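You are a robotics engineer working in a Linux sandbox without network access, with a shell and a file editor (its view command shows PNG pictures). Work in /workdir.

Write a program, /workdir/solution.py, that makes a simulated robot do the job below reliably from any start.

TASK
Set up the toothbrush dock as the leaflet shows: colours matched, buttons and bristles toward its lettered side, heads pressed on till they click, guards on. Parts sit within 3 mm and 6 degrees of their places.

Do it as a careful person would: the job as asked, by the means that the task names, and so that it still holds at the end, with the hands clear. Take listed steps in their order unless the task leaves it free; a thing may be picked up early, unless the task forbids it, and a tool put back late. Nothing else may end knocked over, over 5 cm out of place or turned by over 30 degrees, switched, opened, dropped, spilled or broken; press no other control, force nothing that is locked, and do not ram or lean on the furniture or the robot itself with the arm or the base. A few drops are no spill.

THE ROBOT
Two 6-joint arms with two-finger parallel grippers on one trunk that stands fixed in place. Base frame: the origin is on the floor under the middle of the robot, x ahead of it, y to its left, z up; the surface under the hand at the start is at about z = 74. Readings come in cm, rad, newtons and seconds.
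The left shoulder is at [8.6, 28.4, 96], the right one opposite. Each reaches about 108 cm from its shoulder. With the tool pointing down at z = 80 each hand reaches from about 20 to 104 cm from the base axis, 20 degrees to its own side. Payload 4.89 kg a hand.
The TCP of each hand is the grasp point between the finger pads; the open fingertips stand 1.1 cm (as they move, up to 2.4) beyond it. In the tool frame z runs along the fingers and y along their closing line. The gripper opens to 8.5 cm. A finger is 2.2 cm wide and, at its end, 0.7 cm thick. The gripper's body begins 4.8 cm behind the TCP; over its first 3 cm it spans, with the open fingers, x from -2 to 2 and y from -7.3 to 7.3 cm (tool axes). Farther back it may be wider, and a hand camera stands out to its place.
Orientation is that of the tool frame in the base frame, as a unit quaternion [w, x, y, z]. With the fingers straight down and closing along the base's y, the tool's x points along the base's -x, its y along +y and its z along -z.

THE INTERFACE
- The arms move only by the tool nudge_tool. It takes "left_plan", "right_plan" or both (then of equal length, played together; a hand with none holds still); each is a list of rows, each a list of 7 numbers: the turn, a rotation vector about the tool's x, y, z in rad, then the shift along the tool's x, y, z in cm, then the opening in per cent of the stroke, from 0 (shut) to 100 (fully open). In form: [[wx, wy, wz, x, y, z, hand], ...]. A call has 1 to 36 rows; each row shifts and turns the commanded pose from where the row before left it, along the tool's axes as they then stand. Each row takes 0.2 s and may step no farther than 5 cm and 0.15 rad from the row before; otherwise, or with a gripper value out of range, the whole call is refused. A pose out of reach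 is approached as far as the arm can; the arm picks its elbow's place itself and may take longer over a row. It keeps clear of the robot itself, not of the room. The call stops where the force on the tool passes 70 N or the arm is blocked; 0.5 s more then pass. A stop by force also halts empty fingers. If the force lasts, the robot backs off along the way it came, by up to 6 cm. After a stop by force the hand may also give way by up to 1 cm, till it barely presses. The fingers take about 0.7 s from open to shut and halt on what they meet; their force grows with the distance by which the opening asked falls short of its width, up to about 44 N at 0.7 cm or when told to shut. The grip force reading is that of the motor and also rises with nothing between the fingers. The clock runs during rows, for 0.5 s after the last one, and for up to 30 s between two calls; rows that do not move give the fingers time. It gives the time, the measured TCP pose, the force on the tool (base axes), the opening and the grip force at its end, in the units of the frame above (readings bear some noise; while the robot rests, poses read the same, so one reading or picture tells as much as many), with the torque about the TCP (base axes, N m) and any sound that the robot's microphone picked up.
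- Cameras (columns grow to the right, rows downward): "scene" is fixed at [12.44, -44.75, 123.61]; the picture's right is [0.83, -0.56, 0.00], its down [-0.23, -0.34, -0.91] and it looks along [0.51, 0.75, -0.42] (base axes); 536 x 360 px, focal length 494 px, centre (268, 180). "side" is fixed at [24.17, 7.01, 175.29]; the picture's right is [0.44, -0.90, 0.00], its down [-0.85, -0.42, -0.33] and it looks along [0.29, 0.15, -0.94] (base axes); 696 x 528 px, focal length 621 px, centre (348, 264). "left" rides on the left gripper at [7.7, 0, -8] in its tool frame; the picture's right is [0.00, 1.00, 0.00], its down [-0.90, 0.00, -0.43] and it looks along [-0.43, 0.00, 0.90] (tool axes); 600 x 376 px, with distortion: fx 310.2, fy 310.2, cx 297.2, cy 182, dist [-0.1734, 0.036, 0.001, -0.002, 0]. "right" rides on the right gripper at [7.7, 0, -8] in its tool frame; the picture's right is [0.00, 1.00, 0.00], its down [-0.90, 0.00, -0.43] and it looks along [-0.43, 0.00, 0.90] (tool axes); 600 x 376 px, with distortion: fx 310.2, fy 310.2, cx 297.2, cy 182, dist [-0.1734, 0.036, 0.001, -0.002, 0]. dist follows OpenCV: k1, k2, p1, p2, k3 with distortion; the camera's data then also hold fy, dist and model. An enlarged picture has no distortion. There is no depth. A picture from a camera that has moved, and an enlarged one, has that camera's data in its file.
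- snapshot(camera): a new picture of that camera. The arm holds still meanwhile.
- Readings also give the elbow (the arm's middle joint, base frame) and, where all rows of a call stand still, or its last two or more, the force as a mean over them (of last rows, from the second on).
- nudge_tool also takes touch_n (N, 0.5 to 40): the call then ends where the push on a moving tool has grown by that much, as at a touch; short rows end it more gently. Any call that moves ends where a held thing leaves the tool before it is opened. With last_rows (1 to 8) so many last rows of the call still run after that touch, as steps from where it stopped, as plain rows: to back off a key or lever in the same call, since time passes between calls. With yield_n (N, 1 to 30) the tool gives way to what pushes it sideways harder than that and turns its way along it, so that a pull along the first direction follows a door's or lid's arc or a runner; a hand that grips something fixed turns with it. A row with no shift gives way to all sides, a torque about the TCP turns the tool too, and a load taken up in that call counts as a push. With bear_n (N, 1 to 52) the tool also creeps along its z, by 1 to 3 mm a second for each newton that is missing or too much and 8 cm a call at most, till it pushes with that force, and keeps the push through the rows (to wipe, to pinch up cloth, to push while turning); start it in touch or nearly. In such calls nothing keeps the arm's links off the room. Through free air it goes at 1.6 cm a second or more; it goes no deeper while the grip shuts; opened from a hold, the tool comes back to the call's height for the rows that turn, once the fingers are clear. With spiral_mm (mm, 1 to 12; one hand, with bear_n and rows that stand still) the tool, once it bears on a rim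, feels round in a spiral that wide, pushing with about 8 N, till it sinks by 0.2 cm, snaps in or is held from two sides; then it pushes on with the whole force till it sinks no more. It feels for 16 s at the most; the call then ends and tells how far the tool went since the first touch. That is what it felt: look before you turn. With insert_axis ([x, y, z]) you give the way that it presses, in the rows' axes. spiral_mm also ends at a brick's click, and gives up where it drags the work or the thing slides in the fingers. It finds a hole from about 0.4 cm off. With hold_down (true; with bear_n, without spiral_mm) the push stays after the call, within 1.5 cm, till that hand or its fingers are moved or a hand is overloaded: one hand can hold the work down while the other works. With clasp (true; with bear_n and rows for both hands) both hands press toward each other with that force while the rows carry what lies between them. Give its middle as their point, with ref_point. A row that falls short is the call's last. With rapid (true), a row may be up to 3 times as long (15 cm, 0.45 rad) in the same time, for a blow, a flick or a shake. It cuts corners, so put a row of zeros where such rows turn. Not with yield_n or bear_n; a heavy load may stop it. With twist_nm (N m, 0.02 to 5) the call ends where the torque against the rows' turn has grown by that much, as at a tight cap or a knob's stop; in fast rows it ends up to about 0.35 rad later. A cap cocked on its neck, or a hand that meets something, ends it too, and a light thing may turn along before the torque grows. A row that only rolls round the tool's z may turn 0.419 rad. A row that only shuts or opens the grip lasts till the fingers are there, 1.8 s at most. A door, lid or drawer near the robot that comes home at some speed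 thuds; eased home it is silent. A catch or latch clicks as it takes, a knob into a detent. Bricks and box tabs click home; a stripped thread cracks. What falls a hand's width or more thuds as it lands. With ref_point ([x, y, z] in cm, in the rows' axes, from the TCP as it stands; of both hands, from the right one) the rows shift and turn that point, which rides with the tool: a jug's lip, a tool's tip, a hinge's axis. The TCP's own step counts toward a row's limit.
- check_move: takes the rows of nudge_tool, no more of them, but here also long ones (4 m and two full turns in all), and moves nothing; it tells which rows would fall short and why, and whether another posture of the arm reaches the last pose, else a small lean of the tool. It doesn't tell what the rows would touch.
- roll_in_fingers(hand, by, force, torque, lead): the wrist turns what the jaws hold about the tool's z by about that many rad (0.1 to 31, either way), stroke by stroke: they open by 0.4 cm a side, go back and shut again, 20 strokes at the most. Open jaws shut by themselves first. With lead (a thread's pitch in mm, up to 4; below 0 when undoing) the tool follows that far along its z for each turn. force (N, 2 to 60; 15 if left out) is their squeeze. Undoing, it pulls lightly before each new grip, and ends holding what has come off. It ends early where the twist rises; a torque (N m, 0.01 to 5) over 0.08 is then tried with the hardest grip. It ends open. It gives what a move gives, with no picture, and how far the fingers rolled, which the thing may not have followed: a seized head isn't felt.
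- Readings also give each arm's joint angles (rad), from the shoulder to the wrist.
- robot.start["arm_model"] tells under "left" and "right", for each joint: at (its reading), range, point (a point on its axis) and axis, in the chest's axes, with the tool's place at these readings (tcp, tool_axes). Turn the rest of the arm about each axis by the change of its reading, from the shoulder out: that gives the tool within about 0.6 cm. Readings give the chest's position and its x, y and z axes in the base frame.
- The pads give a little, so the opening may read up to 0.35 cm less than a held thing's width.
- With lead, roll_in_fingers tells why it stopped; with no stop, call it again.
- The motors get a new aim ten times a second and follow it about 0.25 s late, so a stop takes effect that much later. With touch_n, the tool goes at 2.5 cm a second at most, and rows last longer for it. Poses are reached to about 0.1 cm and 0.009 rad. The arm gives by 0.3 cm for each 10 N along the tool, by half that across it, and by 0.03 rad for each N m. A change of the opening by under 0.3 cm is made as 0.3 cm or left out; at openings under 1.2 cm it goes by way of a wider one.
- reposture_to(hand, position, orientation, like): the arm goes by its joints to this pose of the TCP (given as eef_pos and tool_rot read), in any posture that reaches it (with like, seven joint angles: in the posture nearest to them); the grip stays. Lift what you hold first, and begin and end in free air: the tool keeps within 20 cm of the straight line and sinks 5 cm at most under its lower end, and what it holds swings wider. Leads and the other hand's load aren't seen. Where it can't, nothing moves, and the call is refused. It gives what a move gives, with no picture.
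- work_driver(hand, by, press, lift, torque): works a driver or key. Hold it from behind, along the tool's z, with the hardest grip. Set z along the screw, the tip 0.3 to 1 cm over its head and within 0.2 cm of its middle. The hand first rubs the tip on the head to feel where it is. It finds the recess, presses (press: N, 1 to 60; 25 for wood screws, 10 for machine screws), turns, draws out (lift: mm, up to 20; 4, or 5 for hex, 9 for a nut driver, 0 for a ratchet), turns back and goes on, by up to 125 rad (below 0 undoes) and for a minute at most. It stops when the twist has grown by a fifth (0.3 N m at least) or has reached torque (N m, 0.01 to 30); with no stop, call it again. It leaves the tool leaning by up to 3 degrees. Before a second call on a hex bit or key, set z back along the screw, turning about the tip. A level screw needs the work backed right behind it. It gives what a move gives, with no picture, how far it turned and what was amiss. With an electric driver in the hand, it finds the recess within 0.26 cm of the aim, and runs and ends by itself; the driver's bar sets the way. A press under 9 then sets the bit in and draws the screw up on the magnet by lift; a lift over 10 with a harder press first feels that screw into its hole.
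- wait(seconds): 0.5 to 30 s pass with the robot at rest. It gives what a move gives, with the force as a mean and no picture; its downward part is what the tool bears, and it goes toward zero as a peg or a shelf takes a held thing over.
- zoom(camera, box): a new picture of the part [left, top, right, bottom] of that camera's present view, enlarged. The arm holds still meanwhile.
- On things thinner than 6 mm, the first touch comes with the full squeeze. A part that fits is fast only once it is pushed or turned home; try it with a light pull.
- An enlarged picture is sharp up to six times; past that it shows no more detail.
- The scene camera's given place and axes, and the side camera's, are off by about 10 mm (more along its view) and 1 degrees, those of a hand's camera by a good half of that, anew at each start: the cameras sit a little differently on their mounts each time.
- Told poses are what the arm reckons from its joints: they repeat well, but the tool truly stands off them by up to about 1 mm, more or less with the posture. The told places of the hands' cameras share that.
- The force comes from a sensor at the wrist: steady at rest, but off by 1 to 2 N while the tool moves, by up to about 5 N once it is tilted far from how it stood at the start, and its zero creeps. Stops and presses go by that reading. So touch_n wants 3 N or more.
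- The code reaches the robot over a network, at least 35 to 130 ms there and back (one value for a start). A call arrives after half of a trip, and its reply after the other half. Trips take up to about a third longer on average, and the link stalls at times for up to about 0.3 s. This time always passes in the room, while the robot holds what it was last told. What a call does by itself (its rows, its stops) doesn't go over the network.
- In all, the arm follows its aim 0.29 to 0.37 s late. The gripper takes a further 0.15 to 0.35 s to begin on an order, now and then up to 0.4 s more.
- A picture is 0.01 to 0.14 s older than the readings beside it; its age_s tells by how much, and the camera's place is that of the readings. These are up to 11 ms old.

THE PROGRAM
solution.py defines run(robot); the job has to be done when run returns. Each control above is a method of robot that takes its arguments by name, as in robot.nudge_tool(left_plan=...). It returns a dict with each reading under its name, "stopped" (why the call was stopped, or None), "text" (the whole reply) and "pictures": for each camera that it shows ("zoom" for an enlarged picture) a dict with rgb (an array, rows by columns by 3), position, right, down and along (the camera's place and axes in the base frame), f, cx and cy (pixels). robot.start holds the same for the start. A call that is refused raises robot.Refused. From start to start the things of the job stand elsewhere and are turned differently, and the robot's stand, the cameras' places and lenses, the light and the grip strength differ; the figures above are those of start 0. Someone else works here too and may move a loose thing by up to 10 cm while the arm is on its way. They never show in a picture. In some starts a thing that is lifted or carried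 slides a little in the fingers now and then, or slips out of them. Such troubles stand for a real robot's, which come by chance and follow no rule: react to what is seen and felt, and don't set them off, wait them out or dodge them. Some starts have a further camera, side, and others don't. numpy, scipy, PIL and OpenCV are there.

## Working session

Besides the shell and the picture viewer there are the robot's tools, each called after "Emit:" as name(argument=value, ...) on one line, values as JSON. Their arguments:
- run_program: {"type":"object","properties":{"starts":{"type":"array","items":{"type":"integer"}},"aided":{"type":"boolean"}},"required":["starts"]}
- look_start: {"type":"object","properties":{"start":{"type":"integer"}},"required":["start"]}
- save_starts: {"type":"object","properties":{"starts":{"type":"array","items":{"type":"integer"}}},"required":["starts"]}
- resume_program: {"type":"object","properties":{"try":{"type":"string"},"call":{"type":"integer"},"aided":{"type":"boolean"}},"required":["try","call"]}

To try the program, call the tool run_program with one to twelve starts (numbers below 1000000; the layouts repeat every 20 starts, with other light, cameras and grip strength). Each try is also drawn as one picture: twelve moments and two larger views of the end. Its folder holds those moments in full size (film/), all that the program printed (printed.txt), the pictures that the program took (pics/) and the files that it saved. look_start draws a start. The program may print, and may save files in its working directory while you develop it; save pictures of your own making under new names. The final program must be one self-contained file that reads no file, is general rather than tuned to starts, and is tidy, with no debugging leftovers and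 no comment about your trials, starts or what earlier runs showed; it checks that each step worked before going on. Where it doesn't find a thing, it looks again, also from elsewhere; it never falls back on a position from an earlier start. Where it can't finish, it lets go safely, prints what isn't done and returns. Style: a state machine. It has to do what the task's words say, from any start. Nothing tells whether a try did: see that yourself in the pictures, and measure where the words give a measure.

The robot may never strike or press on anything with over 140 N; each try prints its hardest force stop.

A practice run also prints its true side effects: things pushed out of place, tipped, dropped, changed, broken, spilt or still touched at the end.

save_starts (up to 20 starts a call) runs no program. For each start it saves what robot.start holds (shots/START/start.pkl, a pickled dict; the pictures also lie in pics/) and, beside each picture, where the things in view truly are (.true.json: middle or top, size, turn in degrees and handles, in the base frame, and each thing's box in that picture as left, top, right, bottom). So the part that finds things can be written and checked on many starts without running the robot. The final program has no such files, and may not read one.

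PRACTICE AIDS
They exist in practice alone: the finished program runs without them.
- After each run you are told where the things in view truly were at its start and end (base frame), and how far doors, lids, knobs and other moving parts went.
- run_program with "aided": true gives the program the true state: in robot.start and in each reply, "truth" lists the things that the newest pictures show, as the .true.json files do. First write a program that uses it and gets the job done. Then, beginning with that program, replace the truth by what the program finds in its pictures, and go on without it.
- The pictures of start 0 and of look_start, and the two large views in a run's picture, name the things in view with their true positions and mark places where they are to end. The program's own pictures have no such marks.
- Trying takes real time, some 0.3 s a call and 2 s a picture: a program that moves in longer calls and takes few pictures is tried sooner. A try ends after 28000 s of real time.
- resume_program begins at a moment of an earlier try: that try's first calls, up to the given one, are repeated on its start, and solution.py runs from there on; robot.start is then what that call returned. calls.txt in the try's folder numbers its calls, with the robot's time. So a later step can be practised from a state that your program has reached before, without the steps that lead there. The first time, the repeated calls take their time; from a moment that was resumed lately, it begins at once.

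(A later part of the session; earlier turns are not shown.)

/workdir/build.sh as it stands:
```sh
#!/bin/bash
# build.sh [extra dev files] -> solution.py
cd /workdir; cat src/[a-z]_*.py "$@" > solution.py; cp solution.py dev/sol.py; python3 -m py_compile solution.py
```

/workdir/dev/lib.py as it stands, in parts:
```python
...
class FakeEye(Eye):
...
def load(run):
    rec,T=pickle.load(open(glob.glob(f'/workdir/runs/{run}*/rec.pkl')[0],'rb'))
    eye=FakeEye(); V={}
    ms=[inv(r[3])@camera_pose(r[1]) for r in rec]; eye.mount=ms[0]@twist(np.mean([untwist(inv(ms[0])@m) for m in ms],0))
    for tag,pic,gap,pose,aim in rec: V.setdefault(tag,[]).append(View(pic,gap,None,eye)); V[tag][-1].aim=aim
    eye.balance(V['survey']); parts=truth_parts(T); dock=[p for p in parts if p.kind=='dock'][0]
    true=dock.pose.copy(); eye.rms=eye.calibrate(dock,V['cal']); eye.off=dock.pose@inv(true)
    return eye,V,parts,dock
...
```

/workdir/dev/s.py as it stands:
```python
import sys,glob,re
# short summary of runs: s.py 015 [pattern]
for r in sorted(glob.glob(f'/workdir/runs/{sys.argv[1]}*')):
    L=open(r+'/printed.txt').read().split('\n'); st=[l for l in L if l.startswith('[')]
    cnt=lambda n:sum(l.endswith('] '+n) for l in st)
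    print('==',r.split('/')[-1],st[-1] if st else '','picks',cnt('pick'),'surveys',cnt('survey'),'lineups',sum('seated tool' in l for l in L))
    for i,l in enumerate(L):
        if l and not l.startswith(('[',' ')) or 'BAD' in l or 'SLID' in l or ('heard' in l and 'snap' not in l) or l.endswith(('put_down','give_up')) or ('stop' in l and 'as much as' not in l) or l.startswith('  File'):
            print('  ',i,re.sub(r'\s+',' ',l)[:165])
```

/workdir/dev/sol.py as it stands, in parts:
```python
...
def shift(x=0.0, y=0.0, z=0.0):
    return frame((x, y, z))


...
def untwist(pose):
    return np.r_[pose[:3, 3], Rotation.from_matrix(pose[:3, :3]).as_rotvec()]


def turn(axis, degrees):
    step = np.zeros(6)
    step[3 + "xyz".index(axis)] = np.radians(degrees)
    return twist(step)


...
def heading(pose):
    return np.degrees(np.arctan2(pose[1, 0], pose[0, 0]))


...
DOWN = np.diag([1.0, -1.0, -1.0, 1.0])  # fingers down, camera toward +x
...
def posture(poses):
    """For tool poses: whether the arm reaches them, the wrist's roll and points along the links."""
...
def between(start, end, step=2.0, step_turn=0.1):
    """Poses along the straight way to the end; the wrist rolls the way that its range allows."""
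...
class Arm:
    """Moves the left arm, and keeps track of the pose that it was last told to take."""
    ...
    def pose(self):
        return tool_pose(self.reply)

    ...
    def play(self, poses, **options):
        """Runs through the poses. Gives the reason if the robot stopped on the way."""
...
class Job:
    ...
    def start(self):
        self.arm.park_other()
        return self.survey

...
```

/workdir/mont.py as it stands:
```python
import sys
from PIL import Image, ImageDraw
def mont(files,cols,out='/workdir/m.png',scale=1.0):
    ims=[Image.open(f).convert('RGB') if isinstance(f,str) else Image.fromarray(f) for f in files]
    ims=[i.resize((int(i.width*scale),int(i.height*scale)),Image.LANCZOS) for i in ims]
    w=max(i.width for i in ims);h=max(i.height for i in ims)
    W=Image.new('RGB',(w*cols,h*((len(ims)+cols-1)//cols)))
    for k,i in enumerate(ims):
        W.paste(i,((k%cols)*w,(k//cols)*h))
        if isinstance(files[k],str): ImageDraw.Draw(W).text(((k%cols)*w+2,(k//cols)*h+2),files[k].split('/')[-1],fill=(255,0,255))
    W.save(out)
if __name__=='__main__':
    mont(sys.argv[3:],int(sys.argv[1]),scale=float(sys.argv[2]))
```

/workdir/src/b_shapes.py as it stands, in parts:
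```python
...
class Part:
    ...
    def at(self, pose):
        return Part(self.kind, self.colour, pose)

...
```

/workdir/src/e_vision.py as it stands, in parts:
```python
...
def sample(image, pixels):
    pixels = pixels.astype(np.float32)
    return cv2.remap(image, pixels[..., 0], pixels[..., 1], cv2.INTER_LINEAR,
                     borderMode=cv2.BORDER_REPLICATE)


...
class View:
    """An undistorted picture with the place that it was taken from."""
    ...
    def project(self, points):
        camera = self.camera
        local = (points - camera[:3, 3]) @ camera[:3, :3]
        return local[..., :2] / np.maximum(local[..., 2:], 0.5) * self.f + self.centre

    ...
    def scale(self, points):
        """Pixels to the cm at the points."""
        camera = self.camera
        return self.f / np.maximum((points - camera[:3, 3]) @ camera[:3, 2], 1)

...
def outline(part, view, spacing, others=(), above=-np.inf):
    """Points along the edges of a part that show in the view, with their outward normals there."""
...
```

View /workdir/start0/pics/000_side.png

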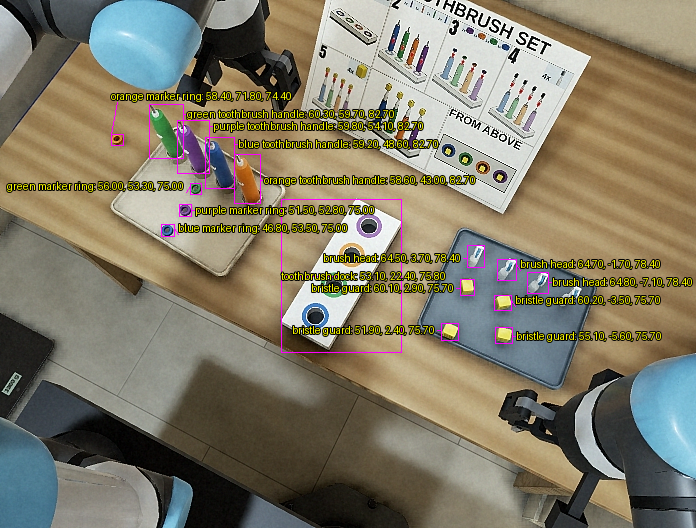

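```bash
cd /workdir; python3 dev/s.py 015 | cut -c1-190 | head -120; ls runs; du -sh runs
```

```text
== 015_start13 [726 t1422 cpu144] finish picks 11 surveys 14 lineups 15
   43  #14 SLID purple handle [53.25 37.15 78.23] y44.9 t0.6 d[-0.04 -0.44 -1.16] e0.72 c0.61 ev54 | T[-0.05 0.41 1.25] y48 t1
   234  #86 recognise orange ring [57.79 33.63 88.59] y-0.0 t0.1 d[ 0.01 0.12 -0.07] e0.83 c0.01 ev40 BAD | T[0.01 0.07 0.12] y-238 t0
   236  #87 recognise orange ring [52.77 29.67 74.6 ] y-0.0 t0.0 d[ 0.27 -1.08 0.35] e0.07 c0.13 ev-65 BAD | T[ 5.03 4.03 14.1 ] y-238 t0
   237 take_stock: no ring is found
   244  #89 recognise orange ring [57.79 33.62 88.6 ] y-0.0 t0.2 d[ 0.01 0.12 -0.05] e0.82 c0.03 ev43 BAD | T[0.01 0.08 0.1 ] y-238 t0
   246  #90 recognise orange ring [49.46 35.79 74.47] y0.0 t0.1 d[1.21 1.04 0.17] e0.11 c0.15 ev-52 BAD | T[ 3.84 1.81 14.23] y-34 t0
   247 take_stock: no ring is found
   257  #94 recognise head [72.26 44.23 75.01] y177.8 t91.2 d[ 1.39 -1.33 0.27] e0.38 c0.76 ev88 BAD | T[ -3.04 -41.21 3.23] y-182 t0
   260  #97 recognise head [71.4 48.81 74.33] y-152.1 t88.7 d[ 0.68 -0.27 -0.28] e0.34 c0.82 ev95 BAD | T[ -2.58 -45.77 3.78] y-182 t0
   328  #119 measure_seat orange ringed handle [57.8 33.59 75.16] y51.1 t0.0 d[-0.21 -0.13 -0. ] e0.73 c0.18 ev40 BAD
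   329 insert: the orange ringed handle is not where it was
   340  #122 measure_seat orange ringed handle [57.8 33.59 75.16] y47.9 t0.0 d[ 0.03 0.1 -0. ] e0.68 c0.12 ev35 BAD
   341 insert: the orange ringed handle is not where it was
   352  #125 measure_seat orange ringed handle [57.78 33.58 75.16] y47.9 t0.0 d[ 0.01 0.08 -0. ] e0.67 c0.12 ev34 BAD
   353 insert: the orange ringed handle is not where it was
   364  #128 measure_seat orange ringed handle [57.81 33.6 75.16] y51.8 t0.0 d[-0.23 -0.2 -0. ] e0.74 c0.17 ev41 BAD
   365 insert: the orange ringed handle is not where it was
   376  #131 measure_seat orange ringed handle [57.78 33.58 75.16] y47.9 t0.0 d[ 0.01 0.08 -0. ] e0.69 c0.14 ev38 BAD
   377 insert: the orange ringed handle is not where it was
   388  #134 measure_seat orange ringed handle [57.79 33.58 75.16] y47.9 t0.0 d[ 0.01 0.09 -0. ] e0.72 c0.14 ev39 BAD
   389 insert: the orange ringed handle is not where it was
   400  #137 measure_seat orange ringed handle [57.8 33.58 75.16] y51.8 t0.0 d[-0.24 -0.23 -0. ] e0.76 c0.15 ev40 BAD
   401 insert: the orange ringed handle is not where it was
   412  #140 measure_seat orange ringed handle [57.78 33.57 75.16] y47.8 t0.0 d[ 0.01 0.08 -0. ] e0.67 c0.13 ev34 BAD
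   413 insert: the orange ringed handle is not where it was
   424  #143 measure_seat orange ringed handle [57.8 33.61 75.16] y47.9 t0.0 d[ 0.02 0.11 -0. ] e0.66 c0.13 ev33 BAD
   425 insert: the orange ringed handle is not where it was
   436  #146 measure_seat orange ringed handle [57.86 33.67 75.16] y51.2 t0.0 d[-0.18 -0.07 0. ] e0.71 c0.24 ev40 BAD
   437 insert: the orange ringed handle is not where it was
   448  #149 measure_seat orange ringed handle [57.8 33.57 75.16] y47.9 t0.0 d[ 0.03 0.05 -0. ] e0.68 c0.12 ev36 BAD
   449 insert: the orange ringed handle is not where it was
   460  #152 measure_seat orange ringed handle [57.8 33.59 75.16] y47.9 t0.0 d[ 0.01 0.12 -0. ] e0.66 c0.14 ev33 BAD
   461 insert: the orange ringed handle is not where it was
   463 [720 t1398 cpu144] give_up
   466 Not done: the guard at the blue socket is not in its place.
   467 Not done: the guard at the green socket is not in its place.
   468 Not done: the guard at the orange socket is not in its place.
   469 Not done: the guard at the purple socket is not in its place.
   470 Not done: the head at the orange socket is not in its place.
   471 Not done: the head at the purple socket is not in its place.
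== 015_start17 [678 t1435 cpu154] finish picks 17 surveys 14 lineups 15
   147  stop stopped in row 3 (left hand): the held thing left the tool; the commanded p [62.65, 33.31, 81.5] [-0.3, 0.1, -0.5]
   148 pick: stopped in row 3 (left hand): the held thing left the tool; the commanded pose is now the measured one
   192  #59 recognise head [34.8 68.23 74.68] y-118.0 t0.0 d[-1.76 -1.26 0.38] e0.02 c0.14 ev-128 BAD | T[ 35.32 -70.69 -0.07] y-186 t0
   193  #60 recognise head [70.82 38.04 74.56] y173.9 t89.6 d[ 0.59 -0.31 -0.45] e0.23 c0.77 ev37 BAD | T[ -1.09 -44.48 3.95] y-186 t0
   194  #61 recognise head [71.1 50.7 73.96] y-172.3 t83.6 d[ 0.69 -0.11 -0.59] e0.27 c0.79 ev61 BAD | T[ -1.19 -49.68 4.09] y-186 t0
   195  #62 recognise head [70.55 40.91 75.39] y-11.9 t94.9 d[ 0.38 0.06 -0.07] e0.18 c0.84 ev24 BAD | T[ -0.88 -47.34 3.57] y-186 t0
   196  #63 recognise head [70.81 36.6 74.63] y174.3 t88.9 d[ 0.53 0.75 -0.32] e0.25 c0.80 ev57 BAD | T[ -1.03 -43.04 3.82] y-186 t0
   198  #65 recognise head [71.72 58.2 75.16] y179.1 t88.8 d[1.1 0.09 0.56] e0.35 c0.42 ev7 BAD | T[ -1.6 -57.12 2.93] y-186 t0
   199  #66 recognise head [71.8 53.41 74.98] y176.1 t87.2 d[1.12 0.05 0.49] e0.35 c0.43 ev13 BAD | T[ -1.62 -52.34 3.01] y-186 t0
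   200  #67 recognise head [71.39 36.95 74.52] y-124.7 t91.6 d[-0.31 -0.05 -0.29] e0.21 c0.67 ev17 BAD | T[ 2.27 -38.93 3.79] y-186 t0
   201  #68 recognise head [74.54 -9.78 74.38] y36.1 t88.7 d[-1.36 0. -0.49] e0.04 c0.88 ev-21 BAD | T[-3.01 -1.35 3.99] y-186 t0
   202  #69 recognise head [71.73 58.24 74.27] y-82.7 t87.9 d[-0.76 1.35 -0.28] e0.28 c0.34 ev-28 BAD | T[ 1.81 -62.03 3.78] y-186 t0
   212  #71 SLID head [65.94 23.43 93.78] y-66.2 t0.4 d[ 0.14 -0.22 -0.03] e0.64 c0.96 ev95 | T[-0.05 0.24 -0.06] y-66 t1
   232 take_stock: no head is found
   242  #83 recognise head [70.8 36.63 75.08] y-178.8 t91.4 d[ 0.25 1.08 -0.16] e0.21 c0.84 ev43 BAD | T[ -4.85 -16.91 18.56] y-66 t1
   243  #84 recognise head [71.03 38.11 74.33] y151.4 t90.8 d[ 0.71 -0.25 -0.43] e0.28 c0.72 ev50 BAD | T[ -5.56 -18.33 18.82] y-66 t1
   244  #85 recognise head [72.09 48.83 74.35] y166.5 t83.7 d[1.31 0.52 0.1 ] e0.35 c0.57 ev51 BAD | T[ -5.91 -21.61 18.3 ] y-66 t1
   245  #86 recognise head [72.18 37.16 74.68] y-152.7 t89.5 d[ 0.32 -0.6 -0.39] e0.22 c0.55 ev-2 BAD | T[ -2.72 -12.63 18.79] y-66 t1
   246  #87 recognise head [72.08 54.04 74.39] y171.1 t85.5 d[1.35 0.46 0.02] e0.36 c0.58 ev50 BAD | T[ -5.95 -26.79 18.38] y-66 t1
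   385  #134 SLID guard [55.08 18.49 98.83] y113.9 t0.6 d[ 0.17 0.01 -0.24] e0.77 c0.78 ev31 | T[-0.08 0. 0.3 ] y-246 t0
   404 carry: the arm fell short
   413  #141 SLID guard [49.93 14.68 99.48] y114.0 t25.2 d[ 0.52 -0.97 0.15] e0.73 c0.28 ev33 | T[-0.36 0.8 -0.29] y-246 t0
   416  #143 held guard [49.55 15.56 99.25] y113.8 t14.3 d[ 0.01 -0. -0. ] e0.66 c0.28 ev26 BAD | T[-0.35 0.9 -0.16] y-246 t11
   418 insert: the guard is not seen in the fingers
   421 survey: the arm fell short
   424 survey: the arm fell short
   427 survey: the arm fell short
   430 survey: the arm fell short
   433 survey: the arm fell short
   436 survey: the arm fell short
   439 survey: the arm fell short
   442 survey: the arm fell short
   445 survey: the arm fell short
   448 survey: the arm fell short
   450 [674 t1428 cpu154] give_up
   452  heard thud [49.66, 15.19, 98.11] [-4.1, 0.9, 1.6]
   453 give_up: the arm fell short
   455 Not done: the guard at the blue socket is not in its place.
== 015_start4 [398 t750 cpu119] finish picks 2 surveys 14 lineups 1
   40  #12 held purple handle [62.09 22.43 79.41] y100.0 t0.2 d[ 0.01 -0.01 0.01] e0.69 c0.23 ev28 BAD | T[ 0.01 -0.02 -0.04] y-261 t0
   42 insert: the purple handle is not seen in the fingers
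   51  #14 held purple handle [62.23 22.43 79.31] y99.7 t0.6 d[ 0.01 -0. -0. ] e0.69 c0.26 ev30 BAD | T[-0.08 -0.04 0.07] y-261 t1
   53 insert: the purple handle is not seen in the fingers
   62  #16 held purple handle [62.24 22.48 79.24] y100.5 t0.4 d[ 0.01 -0.01 0. ] e0.67 c0.27 ev28 BAD | T[-0.01 -0.08 0.03] y-260 t0
   64 insert: the purple handle is not seen in the fingers
   73  #18 held purple handle [62.11 22.54 79.37] y99.7 t0.1 d[ 0. -0. 0.01] e0.68 c0.24 ev27 BAD | T[-0.02 -0.12 0.1 ] y-261 t0
   75 insert: the purple handle is not seen in the fingers
   87  #22 held purple handle [62.12 22.5 79.38] y100.1 t0.3 d[ 0.01 -0. 0.01] e0.70 c0.23 ev28 BAD | T[-0.02 -0.09 0.09] y-261 t0
   89 insert: the purple handle is not seen in the fingers
   98  #24 held purple handle [62.18 22.48 79.24] y99.8 t0.4 d[ 0. -0. -0.] e0.67 c0.27 ev28 BAD | T[-0.04 -0.06 0.04] y-261 t0
   100 insert: the purple handle is not seen in the fingers
   112  #28 held purple handle [62. 22.55 79.36] y99.6 t0.4 d[0.01 0.01 0.01] e0.69 c0.26 ev29 BAD | T[-0.04 -0.03 0.01] y-261 t0
   114 insert: the purple handle is not seen in the fingers
   123  #30 held purple handle [62.29 22.43 79.41] y99.8 t0.5 d[ 0.01 -0. -0.01] e0.68 c0.25 ev29 BAD | T[-0.03 -0.08 0.07] y-261 t0
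   125 insert: the purple handle is not seen in the fingers
   134  #32 held purple handle [62.08 22.54 79.19] y99.9 t0.0 d[-0. -0. 0.] e0.68 c0.24 ev28 BAD | T[0.02 0. 0.08] y-261 t0
   136 insert: the purple handle is not seen in the fingers
   151  #38 held purple handle [62.01 22.52 79.4 ] y100.0 t0.2 d[ 0.01 -0.01 0.01] e0.68 c0.23 ev26 BAD | T[-0.03 -0.07 0.07] y-261 t0
   153 insert: the purple handle is not seen in the fingers
   162  #40 held purple handle [62.23 22.47 79.37] y99.6 t0.5 d[ 0.01 -0. -0. ] e0.68 c0.27 ev30 BAD | T[-0.08 -0.05 0.1 ] y-261 t0
   164 insert: the purple handle is not seen in the fingers
   173  #42 held purple handle [62.11 22.52 79.3 ] y99.9 t0.4 d[ 0.01 -0. 0.01] e0.68 c0.26 ev28 BAD | T[-0.03 -0.04 0.07] y-261 t0
   175 insert: the purple handle is not seen in the fingers
   184  #44 held purple handle [62.13 22.49 79.28] y100.1 t0.1 d[0. 0.01 0.01] e0.70 c0.26 ev29 BAD | T[-0.02 -0.06 0.09] y-261 t0
   186 insert: the purple handle is not seen in the fingers
   198  #48 held purple handle [62.04 22.42 79.38] y99.7 t0.4 d[ 0.01 -0. 0.01] e0.69 c0.25 ev28 BAD | T[ 0.02 -0.11 0.09] y-261 t1
   200 insert: the purple handle is not seen in the fingers
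   202 [393 t731 cpu118] give_up
   205 Not done: the guard at the blue socket is not in its place.
   206 Not done: the guard at the green socket is not in its place.
   207 Not done: the guard at the orange socket is not in its place.
   208 Not done: the guard at the purple socket is not in its place.
   209 Not done: the handle at the blue socket is not in its place.
   210 Not done: the handle at the orange socket is not in its place.
   211 Not done: the handle at the purple socket is not in its place.
   212 Not done: the head at the blue socket is not in its place.
   213 Not done: the head at the green socket is not in its place.
   214 Not done: the head at the orange socket is not in its place.
002_start0
003_start0
004_start0
005_start0
006_start0
007_start13
007_start17
007_start18
007_start4
008_start0
009_start0
010_start0
011_start0
012_start13
012_start15
012_start17
012_start18
012_start4
012_start5
012_start7
013_start0
014_start0
015_start13
015_start17
015_start4
015_start5
2.1G	runs
```

```bash
cd /workdir; cat >> dev/lib.py <<'EOF'
def unpack(vs,e):
    eye=FakeEye(); eye.mount,eye.error,eye.gains=e[:3]
    return eye,[View(p,g,None if h is None else Part(*h),eye) for p,g,h in vs]
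def fit(run,n):
    d=pickle.load(open(glob.glob(f'/workdir/runs/{run}*/f{n:03d}.pkl')[0],'rb'))
    d['eye'],d['views']=unpack(d['views'],d['eye']); d['guess']=Part(*d['guess']); d['others']=[Part(*o) for o in d['others']]; d['part']=d['guess'].at(d['pose']); return d
def pstr(P): return f"{P[:3,3]} y{heading(P):.1f} t{np.degrees(np.arccos(np.clip(P[2,2],-1,1))):.1f}"
EOF
cat > dev/t6.py <<'EOF'
exec(open('/workdir/dev/lib.py').read())
ims=[]
for run,n in (('015_start13',86),('015_start4',12),('015_start13',119),('015_start17',143),('015_start13',14)):
    d=fit(run,n); p=d['part']
    print(run,n,d['eye'].gains*255)
    for v in d['views']:
        l=outline(p,v,.1,others=d['others']); px=v.project(l.points)-l.normals*max(.1*np.median(v.scale(l.points)),2)
        m=l.colours==(p.colour or 'yellow')
        h=[sample(c,px[m][None])[0] for c in v.hsv]
        print('  ',[np.percentile(x,[10,50,90]) for x in h], np.median(sample(v.raw,px[m][None])[0],0))
        ims.append(v.raw)
for i,im in enumerate(ims): cv2.imwrite(f'/tmp/a{i}.png',im[:,:,::-1])
EOF
python3 dev/t6.py; python3 mont.py 3 0.9 /tmp/a{0,1,2,3,4,5}.png
```

```text
015_start13 86 [1.175 1.067 1.071]
   [array([30.868, 31.7  , 32.761]), array([0.282, 0.293, 0.346]), array([1.016, 1.039, 1.046])] [226. 214. 176.]
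   [array([37.591, 38.602, 39.417]), array([0.551, 0.6  , 0.648]), array([0.962, 0.983, 0.994])] [214.  188.   93.5]
015_start4 12 [1.054 1.114 1.256]
   [array([113.199, 302.895, 344.578]), array([0.146, 0.298, 0.551]), array([0.024, 0.685, 0.832])] [165. 113. 132.]
015_start13 119 [1.175 1.067 1.071]
   [array([19.919, 31.589, 38.526]), array([0.275, 0.518, 0.657]), array([0.828, 0.917, 0.983])] [199. 171. 106.]
015_start17 143 [1.081 1.067 1.099]
   [array([30.741, 44.16 , 46.984]), array([0.384, 0.775, 0.963]), array([0.019, 0.267, 0.462])] [64. 54. 13.]
015_start13 14 [1.175 1.067 1.071]
   [array([274.829, 282.911, 309.911]), array([0.205, 0.319, 0.565]), array([0.246, 0.582, 0.774])] [111.  98. 138.]
```

View /workdir/m.png

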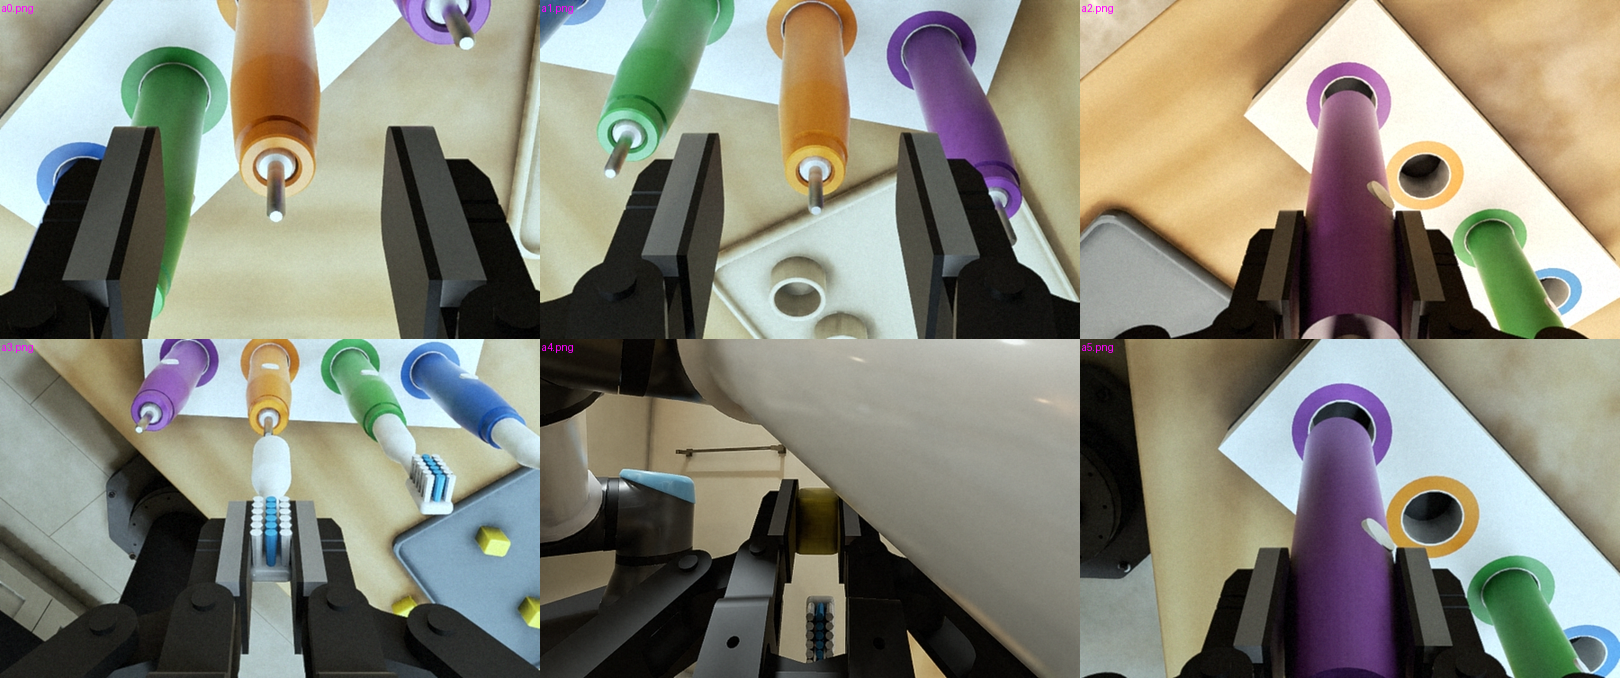

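```bash
cd /workdir; for r in 014_start0 015_start5 015_start13 015_start17; do echo == $r; grep -E "held|SLID" runs/$r/printed.txt | grep '#' | sed -E 's/\s+/ /g' | awk '{k=$3$4; if(k!=p||$2=="SLID") print; p=k}' | cut -c1-150 | head -24; done
```

```text
== 014_start0
 #6 held purple handle [61.89 21.86 79.42] y-93.5 t0.4 d[ 0.01 -0.02 -0.02] e0.66 c0.64 ev49 | T[0.15 0.07 0.06] y-93 t0
 #11 held green handle [49.87 22.51 79.34] y-93.1 t0.1 d[-0.01 -0.01 -0. ] e0.66 c0.65 ev49 | T[0.12 0.14 0.03] y-93 t0
 #20 held blue handle [43.89 22.98 79.49] y-93.4 t0.3 d[-0.01 -0.01 -0.01] e0.66 c0.60 ev43 | T[0.14 0.05 0.08] y-94 t0
 #28 held orange handle [55.78 22.24 79.35] y-93.0 t0.2 d[-0.01 -0.02 -0.01] e0.70 c0.61 ev52 | T[0.11 0.03 0.02] y-94 t0
 #39 held purple ring [61.9 21.77 92.8 ] y-33.3 t0.4 d[-0.01 -0. -0.02] e0.83 c0.78 ev47 | T[0.09 0.03 0.11] y14 t1
 #45 held orange ring [55.9 22.15 92.77] y-63.5 t0.2 d[-0.01 0. -0.01] e0.83 c0.51 ev41 | T[0.1 0.05 0.03] y-262 t1
 #51 held blue ring [44.01 22.89 92.82] y-3.1 t0.2 d[-0. 0. -0.01] e0.81 c0.47 ev39 | T[0.09 0.01 0.08] y-221 t0
 #57 held green ring [49.96 22.56 93.02] y-3.1 t0.2 d[-0.02 -0. -0.02] e0.85 c0.59 ev45 | T[0.04 0.04 0.08] y-195 t0
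 #65 SLID head [62.01 22. 93.45] y-91.0 t1.7 d[ 0.02 0.19 -0.62] e0.71 c0.89 ev99 | T[ 0.09 -0.12 0.37] y-93 t1
 #67 held head [61.96 21.93 93.68] y-93.5 t0.3 d[0.01 0.01 0.01] e0.72 c0.92 ev103 | T[ 0.04 -0.1 0.34] y-95 t1
 #71 held head [55.76 22.23 93.74] y-93.7 t0.3 d[ 0.02 -0.02 -0.01] e0.69 c0.87 ev91 | T[0.14 0.08 0.07] y-93 t0
 #73 held head [56.05 22.28 93.61] y-92.8 t0.1 d[ 0.01 -0.02 -0.01] e0.70 c0.88 ev95 | T[0.05 0.02 0.11] y-93 t0
 #75 held head [55.96 22.17 93.72] y-93.2 t0.1 d[ 0.01 -0.02 -0.01] e0.71 c0.87 ev96 | T[0.14 0.04 0.09] y-93 t0
 #81 held head [49.79 22.59 93.82] y-93.2 t0.1 d[-0.01 -0.02 -0.01] e0.70 c0.83 ev91 | T[ 0.11 0.01 -0. ] y-93 t0
 #83 held head [50.03 22.55 93.72] y-93.2 t0.1 d[-0.01 -0.02 -0.01] e0.70 c0.83 ev90 | T[ 0.07 0.05 -0.01] y-93 t0
 #87 held head [43.81 22.86 93.74] y-92.9 t0.2 d[ 0.01 0. -0.01] e0.68 c0.81 ev86 | T[ 6.3 -0.24 -4.22] y-93 t0
 #89 held head [43.9 22.82 93.61] y-93.4 t0.3 d[ 0. 0. -0.] e0.67 c0.81 ev84 | T[ 6.2 -0.22 -4.1 ] y-93 t0
 #97 held guard [61.76 21.45 99.31] y87.0 t0.2 d[-0.04 0.01 -0.03] e0.73 c0.71 ev23 | T[0.14 0.05 0.01] y87 t0
 #99 held guard [61.97 21.54 99.28] y84.5 t0.1 d[-0.01 0.01 -0.01] e0.76 c0.79 ev26 | T[ 0.13 0.06 -0.05] y85 t0
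 #108 held guard [55.92 21.89 99.24] y86.9 t0.3 d[ 0.03 -0. -0. ] e0.67 c0.74 ev21 | T[0.09 0.01 0.09] y87 t0
 #112 held guard [49.89 22.22 99.17] y86.9 t0.3 d[-0. -0.01 -0.02] e0.74 c0.66 ev32 | T[ 0.11 -0.01 0.06] y-93 t0
 #114 held guard [49.97 22.21 99.2 ] y87.9 t0.3 d[-0. -0.01 -0.01] e0.74 c0.68 ev33 | T[ 0.13 -0.02 0.03] y-92 t0
 #118 held guard [43.89 22.5 99.19] y86.9 t0.3 d[-0.02 -0.01 -0.03] e0.77 c0.72 ev30 | T[ 0.11 -0. 0.03] y-93 t0
== 015_start5
 #6 held blue handle [62.04 3.61 79.53] y-52.4 t0.4 d[ 0.02 -0.04 -0.01] e0.67 c0.65 ev45 | T[ 0.11 -0.05 0.04] y-53 t0
 #22 held orange handle [71.57 10.91 79.32] y-52.5 t0.4 d[-0.01 -0.05 -0.01] e0.79 c0.65 ev64 | T[ 0.1 -0.03 -0.05] y-53 t0
 #28 held purple handle [76.43 14.63 79.57] y-52.8 t0.2 d[-0.04 -0.02 -0.01] e0.71 c0.58 ev48 | T[ 0.08 -0.06 0. ] y-54 t0
 #34 held green handle [66.95 7.11 79.38] y-52.1 t0.3 d[-0.04 -0.01 0. ] e0.71 c0.69 ev48 | T[ 0.07 -0.09 0.09] y-53 t0
 #44 held green ring [66.92 7.15 92.99] y-52.4 t0.3 d[-0.01 0.04 -0.02] e0.88 c0.63 ev48 | T[ 0.08 -0.05 0.01] y-226 t1
 #50 held blue ring [62.14 3.58 92.99] y-22.3 t0.2 d[ 0.01 0.04 -0.02] e0.89 c0.31 ev43 | T[ 0.06 -0.08 0.01] y59 t0
 #56 held orange ring [71.54 10.81 92.99] y52.5 t0.4 d[ 0.01 0.04 -0.02] e0.76 c0.58 ev40 | T[ 0.06 -0.11 0.02] y-217 t0
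== 015_start13
 #6 held green handle [62.41 29.37 79.29] y47.7 t0.1 d[0. 0.01 0. ] e0.64 c0.54 ev36 | T[-0.11 -0.01 0.08] y47 t0
 #12 held purple handle [53.4 37.49 79.31] y48.0 t0.2 d[-0.02 -0. -0.01] e0.65 c0.48 ev34 | T[-0.03 0.06 0.07] y48 t1
 #14 SLID purple handle [53.25 37.15 78.23] y44.9 t0.6 d[-0.04 -0.44 -1.16] e0.72 c0.61 ev54 | T[-0.05 0.41 1.25] y48 t1
 #48 held blue handle [66.67 25.32 79.53] y47.6 t0.3 d[ 0.04 0.04 -0.01] e0.70 c0.46 ev42 | T[-0.09 0.02 0.04] y48 t0
 #54 held orange handle [57.79 33.56 79.26] y48.1 t0.1 d[ 0. 0.04 -0.01] e0.75 c0.50 ev45 | T[-0.01 0.01 0.11] y47 t0
 #62 held green ring [62.08 29.52 92.87] y-57.3 t0.3 d[-0.03 0.02 -0.02] e0.82 c0.58 ev46 | T[ 0.02 -0.02 0.04] y-51 t0
 #68 held blue ring [66.63 25.39 92.94] y2.9 t0.1 d[ 0.01 0.02 -0.02] e0.84 c0.58 ev44 | T[-0.03 0.01 0.07] y-38 t0
 #76 held purple ring [53.41 37.61 92.8 ] y107.5 t0.2 d[ 0. 0.03 -0.02] e0.87 c0.53 ev46 | T[-0.01 -0.01 0.1 ] y-34 t0
 #82 held orange ring [57.8 33.46 93. ] y-42.2 t0.3 d[-0.01 0.02 -0.01] e0.77 c0.48 ev41 | T[-0. 0.04 0.1 ] y-238 t1
 #100 held head [67.42 25.96 93.81] y50.9 t0.4 d[ 0.03 -0. -0. ] e0.68 c1.00 ev100 | T[-0.08 0. 0.11] y51 t1
 #102 held head [66.81 25.62 93.68] y51.0 t0.2 d[ 0.02 -0.01 -0. ] e0.68 c1.00 ev101 | T[-0.1 0.06 0.14] y51 t0
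 #108 held head [62.77 29.84 93.72] y50.8 t0.2 d[ 0.02 0.02 -0.01] e0.69 c1.00 ev104 | T[-0.16 0.02 0.1 ] y51 t0
 #110 held head [62.25 29.64 93.66] y51.3 t0.2 d[ 0.02 0.03 -0.02] e0.69 c1.00 ev104 | T[-0.14 0.02 0.05] y51 t0
 #112 held head [62.3 29.56 93.65] y51.3 t0.3 d[ 0.03 0.02 -0.01] e0.70 c1.00 ev106 | T[-0.07 0.03 0.07] y51 t0
 #114 held head [62.17 29.54 93.64] y51.3 t0.3 d[ 0.03 0.02 -0.02] e0.70 c1.00 ev107 | T[-0.14 -0.05 0.08] y51 t0
 #118 held head [58.08 33.69 93.85] y51.2 t0.5 d[ 0.03 -0. -0.01] e0.68 c1.00 ev104 | T[-0.08 0.06 0.06] y51 t1
 #121 held head [57.89 33.43 93.56] y47.7 t0.2 d[ 0.02 0. -0.01] e0.69 c1.00 ev103 | T[-0.09 -0.03 0.06] y48 t0
 #124 held head [57.8 33.46 93.67] y48.2 t0.4 d[ 0.02 0. -0.01] e0.68 c1.00 ev103 | T[-0.12 0.03 0.04] y48 t0
 #127 held head [58.13 33.72 93.8 ] y51.7 t0.2 d[ 0.02 0.01 -0.01] e0.69 c1.00 ev104 | T[-0.12 -0.04 0.12] y52 t0
 #130 held head [57.84 33.42 93.64] y47.9 t0.3 d[ 0.02 0. -0.01] e0.70 c1.00 ev106 | T[-0.05 -0.03 0.08] y48 t0
 #133 held head [57.91 33.5 93.68] y47.6 t0.0 d[ 0.02 0.01 -0.01] e0.67 c1.00 ev101 | T[-0.11 -0.01 0.04] y48 t0
 #136 held head [58.19 33.73 93.77] y52.1 t0.2 d[ 0.02 0.01 -0.01] e0.69 c1.00 ev105 | T[-0.17 0.05 0.05] y52 t0
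 #139 held head [57.85 33.42 93.66] y47.5 t0.1 d[ 0.02 0.01 -0.01] e0.70 c1.00 ev106 | T[-0.15 0.06 0.06] y47 t0
 #142 held head [57.89 33.46 93.67] y47.9 t0.1 d[ 0.02 0.01 -0.01] e0.68 c1.00 ev104 | T[-0.09 0.02 0.04] y48 t0
== 015_start17
 #6 held purple handle [65.58 23.63 79.28] y-66.4 t0.1 d[ 0. 0.02 -0. ] e0.66 c0.54 ev41 | T[0.11 0.04 0.2 ] y-67 t0
 #12 held green handle [54.67 18.92 79.2 ] y-66.5 t0.3 d[ 0.03 -0.01 -0.01] e0.72 c0.65 ev56 | T[0.14 0.09 0.17] y-67 t0
 #22 held blue handle [49.23 16.52 79.47] y-66.5 t0.1 d[ 0.02 -0.03 -0.01] e0.66 c0.34 ev30 | T[0.07 0.07 0.1 ] y-67 t0
 #26 held orange handle [60.1 21.23 79.31] y-66.3 t0.1 d[ 0.02 -0.05 -0.01] e0.69 c0.67 ev50 | T[0.09 0.13 0.06] y-72 t0
 #36 held purple ring [65.81 23.71 92.85] y-6.2 t0.5 d[-0.01 -0.04 -0.02] e0.82 c0.53 ev41 | T[0.09 0.09 0.16] y-174 t1
 #42 held blue ring [49.17 16.36 92.83] y-21.2 t0.4 d[-0.01 -0.04 -0.02] e0.88 c0.36 ev42 | T[0.12 0.04 0.17] y-35 t1
 #52 held green ring [54.75 18.81 92.79] y68.5 t0.1 d[-0.02 -0.05 -0.03] e0.82 c0.53 ev47 | T[0.15 0.09 0.11] y21 t0
 #56 held orange ring [60.32 21.23 92.93] y-96.2 t0.1 d[ 0.02 -0.05 0. ] e0.81 c0.53 ev40 | T[0.08 0.07 0.18] y-49 t0
 #71 SLID head [65.94 23.43 93.78] y-66.2 t0.4 d[ 0.14 -0.22 -0.03] e0.64 c0.96 ev95 | T[-0.05 0.24 -0.06] y-66 t1
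 #73 held head [65.73 23.7 93.58] y-66.2 t0.4 d[-0.01 0.01 0. ] e0.65 c0.96 ev98 | T[ 0.06 0.27 -0.06] y-66 t1
 #75 held head [65.86 23.59 93.58] y-66.2 t0.1 d[-0. 0.01 0. ] e0.64 c0.98 ev95 | T[ 0.06 0.25 -0.06] y-66 t1
 #77 held head [65.75 23.57 93.57] y-65.7 t0.1 d[-0. 0.01 0. ] e0.63 c0.98 ev93 | T[-0.03 0.28 -0.05] y-66 t1
 #90 held head [60.18 21.37 93.69] y-66.5 t0.2 d[ 0.05 -0.03 -0.01] e0.63 c0.91 ev93 | T[0.02 0.09 0.02] y-67 t0
 #92 held head [60.35 21.19 93.57] y-66.0 t0.3 d[ 0.06 -0.03 -0.02] e0.62 c0.94 ev88 | T[0.07 0.14 0.05] y-66 t0
 #94 held head [60.22 21.31 93.58] y-66.5 t0.3 d[ 0.05 -0.03 -0.02] e0.65 c0.93 ev96 | T[0.08 0.15 0.04] y-67 t0
 #96 held head [60.38 21.19 93.58] y-66.6 t0.3 d[ 0.06 -0.02 -0.02] e0.59 c0.94 ev84 | T[0.05 0.14 0.04] y-67 t0
 #100 held head [54.69 18.92 93.68] y-66.3 t0.8 d[ 0.03 0. -0.01] e0.66 c0.89 ev96 | T[0.08 0.11 0.14] y-66 t1
 #102 held head [54.8 18.97 93.68] y-66.3 t0.3 d[ 0.03 0.01 -0.01] e0.67 c0.90 ev98 | T[0.13 0.09 0.13] y-66 t0
 #104 held head [54.73 18.84 93.47] y-66.3 t0.2 d[ 0.03 0.01 -0.01] e0.64 c0.90 ev94 | T[0.08 0.09 0.15] y-66 t0
 #108 held head [49.16 16.37 93.66] y-66.1 t0.1 d[ 0.07 -0.04 -0.02] e0.56 c0.88 ev77 | T[ 5.66 2.57 -4.15] y-66 t0
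 #110 held head [49.22 16.47 93.66] y-66.6 t0.1 d[ 0.07 -0.04 -0.02] e0.54 c0.86 ev73 | T[ 5.6 2.47 -4.15] y-66 t0
 #120 held guard [65.84 23.36 99.24] y113.7 t0.1 d[-0.01 -0.03 -0.01] e0.74 c0.78 ev30 | T[0.06 0.04 0.19] y-67 t0
 #122 held guard [65.88 23.24 99.13] y113.7 t0.2 d[-0.02 -0.03 -0.02] e0.73 c0.79 ev29 | T[0.12 0.06 0.19] y-67 t0
 #126 held guard [60.33 20.88 99.15] y113.7 t0.3 d[-0.02 -0.02 -0.01] e0.56 c0.77 ev17 | T[0.17 0.02 0.07] y-66 t0
```

```bash
cd /workdir; grep -E "#(2[3-9]|30) " runs/015_start17/printed.txt | cut -c1-170; grep -E "#(1[2-7]) " runs/015_start13/printed.txt | cut -c1-170; python3 mont.py 2 1.3 runs/015_start17/f026.jpg runs/015_start17/f022.jpg runs/015_start13/f014.jpg runs/015_start17/f108.jpg
```

```text
   #23 measure_seat dock [57.48 20.09 77.5 ] y-66.3 t0.0 d[ 0.01  0.01 -0.  ] e0.95 c1.00 ev265 | T[0.12 0.01 0.1 ] y-66 t0
   #24 recognise blue handle [49.18 16.48 75.1 ] y-65.7 t0.0 d[-0.05  0.02  0.  ] e0.77 c0.91 ev234 | T[0.12 0.1  0.07] y-67 t0
   #25 approach orange handle [67.59 38.94 74.48] y-178.4 t0.0 d[ 0.05 -0.04  0.  ] e0.67 c0.51 ev60 | T[0.16 0.06 0.09] y-180 t0
   #26 held orange handle [60.1  21.23 79.31] y-66.3 t0.1 d[ 0.02 -0.05 -0.01] e0.69 c0.67 ev50 | T[0.09 0.13 0.06] y-72 t0
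   #27 measure_seat dock [57.5  20.04 77.5 ] y-66.4 t0.0 d[ 0.03 -0.04  0.  ] e0.92 c1.00 ev160 | T[0.1  0.06 0.1 ] y-66 t0
   #28 held orange handle [60.3  21.23 79.26] y-66.3 t0.1 d[ 0.02 -0.04 -0.01] e0.68 c0.67 ev50 | T[0.11 0.12 0.11] y-72 t0
   #29 measure_seat dock [57.52 20.02 77.5 ] y-66.4 t0.0 d[ 0.06 -0.06 -0.  ] e0.92 c1.00 ev158 | T[0.08 0.08 0.1 ] y-66 t0
   #30 recognise orange handle [60.29 21.25 75.08] y-70.2 t0.0 d[ 0.08 -0.03 -0.01] e0.74 c0.85 ev208 | T[0.11 0.13 0.09] y-72 t0
   #12 held purple handle [53.4  37.49 79.31] y48.0 t0.2 d[-0.02 -0.   -0.01] e0.65 c0.48 ev34 | T[-0.03  0.06  0.07] y48 t1
   #13 measure_seat dock [60.   31.51 77.56] y47.9 t0.0 d[ 0.    0.02 -0.  ] e0.95 c1.00 ev198 | T[-0.   -0.01  0.04] y48 t0
   #14 SLID purple handle [53.25 37.15 78.23] y44.9 t0.6 d[-0.04 -0.44 -1.16] e0.72 c0.61 ev54 | T[-0.05  0.41  1.25] y48 t1
   #15 measure_seat dock [59.99 31.52 77.56] y48.0 t0.0 d[-0.01  0.02 -0.  ] e0.94 c1.00 ev213 | T[ 0.01 -0.02  0.04] y48 t0
   #16 held purple handle [53.29 37.56 79.33] y48.0 t0.1 d[-0.02  0.01  0.  ] e0.74 c0.61 ev49 | T[-0.09  0.43  1.24] y51 t1
   #17 measure_seat dock [60.03 31.51 77.56] y47.9 t0.0 d[ 0.03  0.02 -0.  ] e0.93 c0.99 ev189 | T[-0.03 -0.01  0.04] y48 t0
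```

View /workdir/m.png

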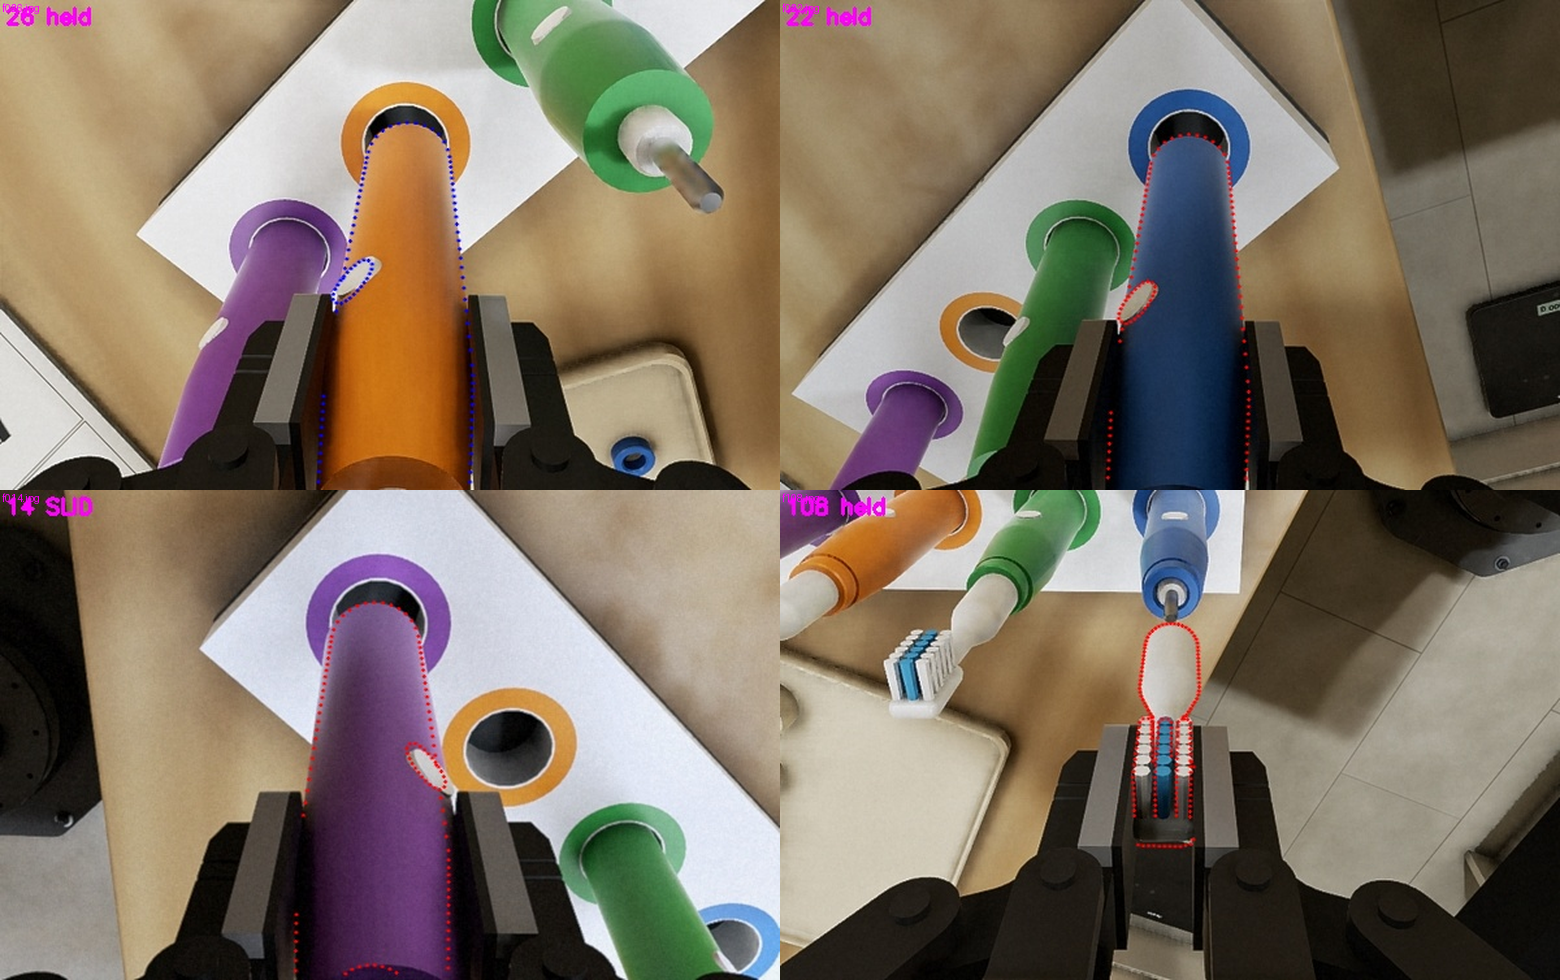

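```bash
cd /workdir; sed -n 393,424p runs/015_start17/printed.txt | cut -c1-170; ls runs/015_start17 | grep -v -E '^(f[0-9]|s[0-9])' | head -30; sed -n 625,650p runs/015_start17/calls.txt | cut -c1-260
```

```text
   stop stopped in row 23 (left hand): the force on the tool changed by as much as  [55.25, 18.72, 98.23] [0.3, -0.5, 0.8]
[618 t1323 cpu146] release
[621 t1328 cpu146] check
   #138 recognise guard [54.74 18.51 94.87] y113.5 t0.0 d[-0.16 -0.01 -0.02] e0.77 c0.74 ev107 | T[0.16 0.09 0.05] y-247 t0
[625 t1333 cpu148] take_stock
[625 t1333 cpu148] choose
   guard cost 33.2 gap 3.4 tool [53.75  5.46 76.67] y128.6 t20.0 rel [-1.56  0.    1.32]
[625 t1333 cpu150] approach
   #139 approach guard [54.34  4.72 74.9 ] y143.3 t90.0 d[-0.05  0.05 -0.  ] e0.85 c0.80 ev61 | T[0.14 0.02 0.1 ] y-231 t90
[630 t1347 cpu150] pick
   gap 1.75 held [-1.57 -0.   -1.28] y180.0 t110.3
[636 t1357 cpu150] carry
carry: the arm fell short
[638 t1366 cpu150] recover
[638 t1366 cpu150] survey
[655 t1392 cpu150] find_dock
[655 t1392 cpu152] measure_dock
   #140 measure_dock dock [57.48 20.07 77.5 ] y-66.2 t0.0 d[-0.02  0.07 -0.  ] e0.94 c1.00 ev574 | T[0.12 0.03 0.1 ] y-67 t0
[659 t1405 cpu153] carry
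   to blue [49.4  16.09 94.9 ] y113.8 t0.0 cost 28.7
[661 t1415 cpu153] insert
   #141 SLID guard [49.93 14.68 99.48] y114.0 t25.2 d[ 0.52 -0.97  0.15] e0.73 c0.28 ev33 | T[-0.36  0.8  -0.29] y-246 t0
       in tool [-0.74 -0.08  0.06] y-180.0 t135.7
   #142 measure_seat head [48.96 16.98 89.4 ] y-66.3 t0.0 d[-0.29  0.54  0.  ] e0.46 c0.81 ev56 | T[5.86 1.97 0.12] y-66 t0
   #143 held guard [49.55 15.56 99.25] y113.8 t14.3 d[ 0.01 -0.   -0.  ] e0.66 c0.28 ev26 BAD | T[-0.35  0.9  -0.16] y-246 t11
       in tool [-0.74 -0.09  0.07] y-180.0 t135.7
insert: the guard is not seen in the fingers
[664 t1418 cpu154] recover
[664 t1418 cpu154] survey
survey: the arm fell short
[665 t1419 cpu154] recover
[665 t1419 cpu154] survey
calls.txt
film
film.png
pics
printed.txt
solution.py
survey1.pkl
survey2.pkl
survey3.pkl
survey4.pkl
625 1333.3 s zoom
626 1338.8 s nudge_tool
627 1339.9 s nudge_tool
628 1346.0 s nudge_tool
629 1346.1 s zoom
630 1347.3 s nudge_tool
631 1350.3 s nudge_tool
632 1351.9 s nudge_tool
633 1353.0 s nudge_tool
634 1353.1 s zoom
635 1355.5 s nudge_tool
636 1356.9 s nudge_tool
637 1365.0 s nudge_tool
638 1366.1 s nudge_tool
639 1367.3 s nudge_tool
640 1374.5 s nudge_tool
641 1374.6 s zoom
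642 1376.9 s nudge_tool
643 1377.0 s zoom
644 1379.7 s nudge_tool
645 1379.8 s zoom
646 1382.4 s nudge_tool
647 1382.5 s zoom
648 1384.5 s nudge_tool
649 1384.5 s zoom
650 1386.9 s nudge_tool
```

```bash
cd /workdir; cat > dev/x1.py <<'EOF'

def run(robot):
    np.set_printoptions(precision=2, suppress=True)
    arm = Arm(robot); home = arm.pose
    def show(t):
        r = arm.reply; print(t, 'aim', arm.aim[:3,3], 'pose', arm.pose[:3,3], 'ang', np.degrees(norm(untwist(inv(arm.aim)@arm.pose)[3:])).round(1), r['stopped'], '\n    ', r['text'][:420].replace('\n',' | '))
    arm.play(between(arm.aim, shift(55, 0, 0) @ arm.aim, 3)); show('far')
    arm.play([arm.aim]); show('still')
    arm.play(between(arm.aim, shift(-10, 0, 0) @ arm.aim, 3)); show('back10')
    arm.reply = robot.reposture_to(hand='left', position=robot.start['left_eef_pos'], orientation=robot.start['left_tool_rot'], like=robot.start['left_joint angles']); arm.aim = arm.pose; show('repost')
    arm.play(between(arm.aim, shift(-5, 0, 0) @ arm.aim, 3)); show('back5')
    g = shift(49.5,15.6,103) @ turn('z', 113.8) @ turn('y', 110) @ DOWN
    print(posture(g[None])[:2])
    arm.play(between(arm.aim, shift(49.5,15.6,110) @ turn('z', 113.8) @ DOWN, 3)); show('over')
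    for a in (-60, -110):
        g = shift(49.5,15.6,110) @ turn('z', 113.8) @ turn('y', a) @ DOWN; print(posture(g[None])[:2])
        arm.play(between(arm.aim, g, 3)); show(f'lean {a}')
    arm.play([arm.aim]); show('still')
    arm.play(between(arm.aim, shift(49.5,15.6,110) @ turn('z', 113.8) @ DOWN, 3)); show('over')
EOF
./build.sh dev/x1.py
```

```text
(no output)
```

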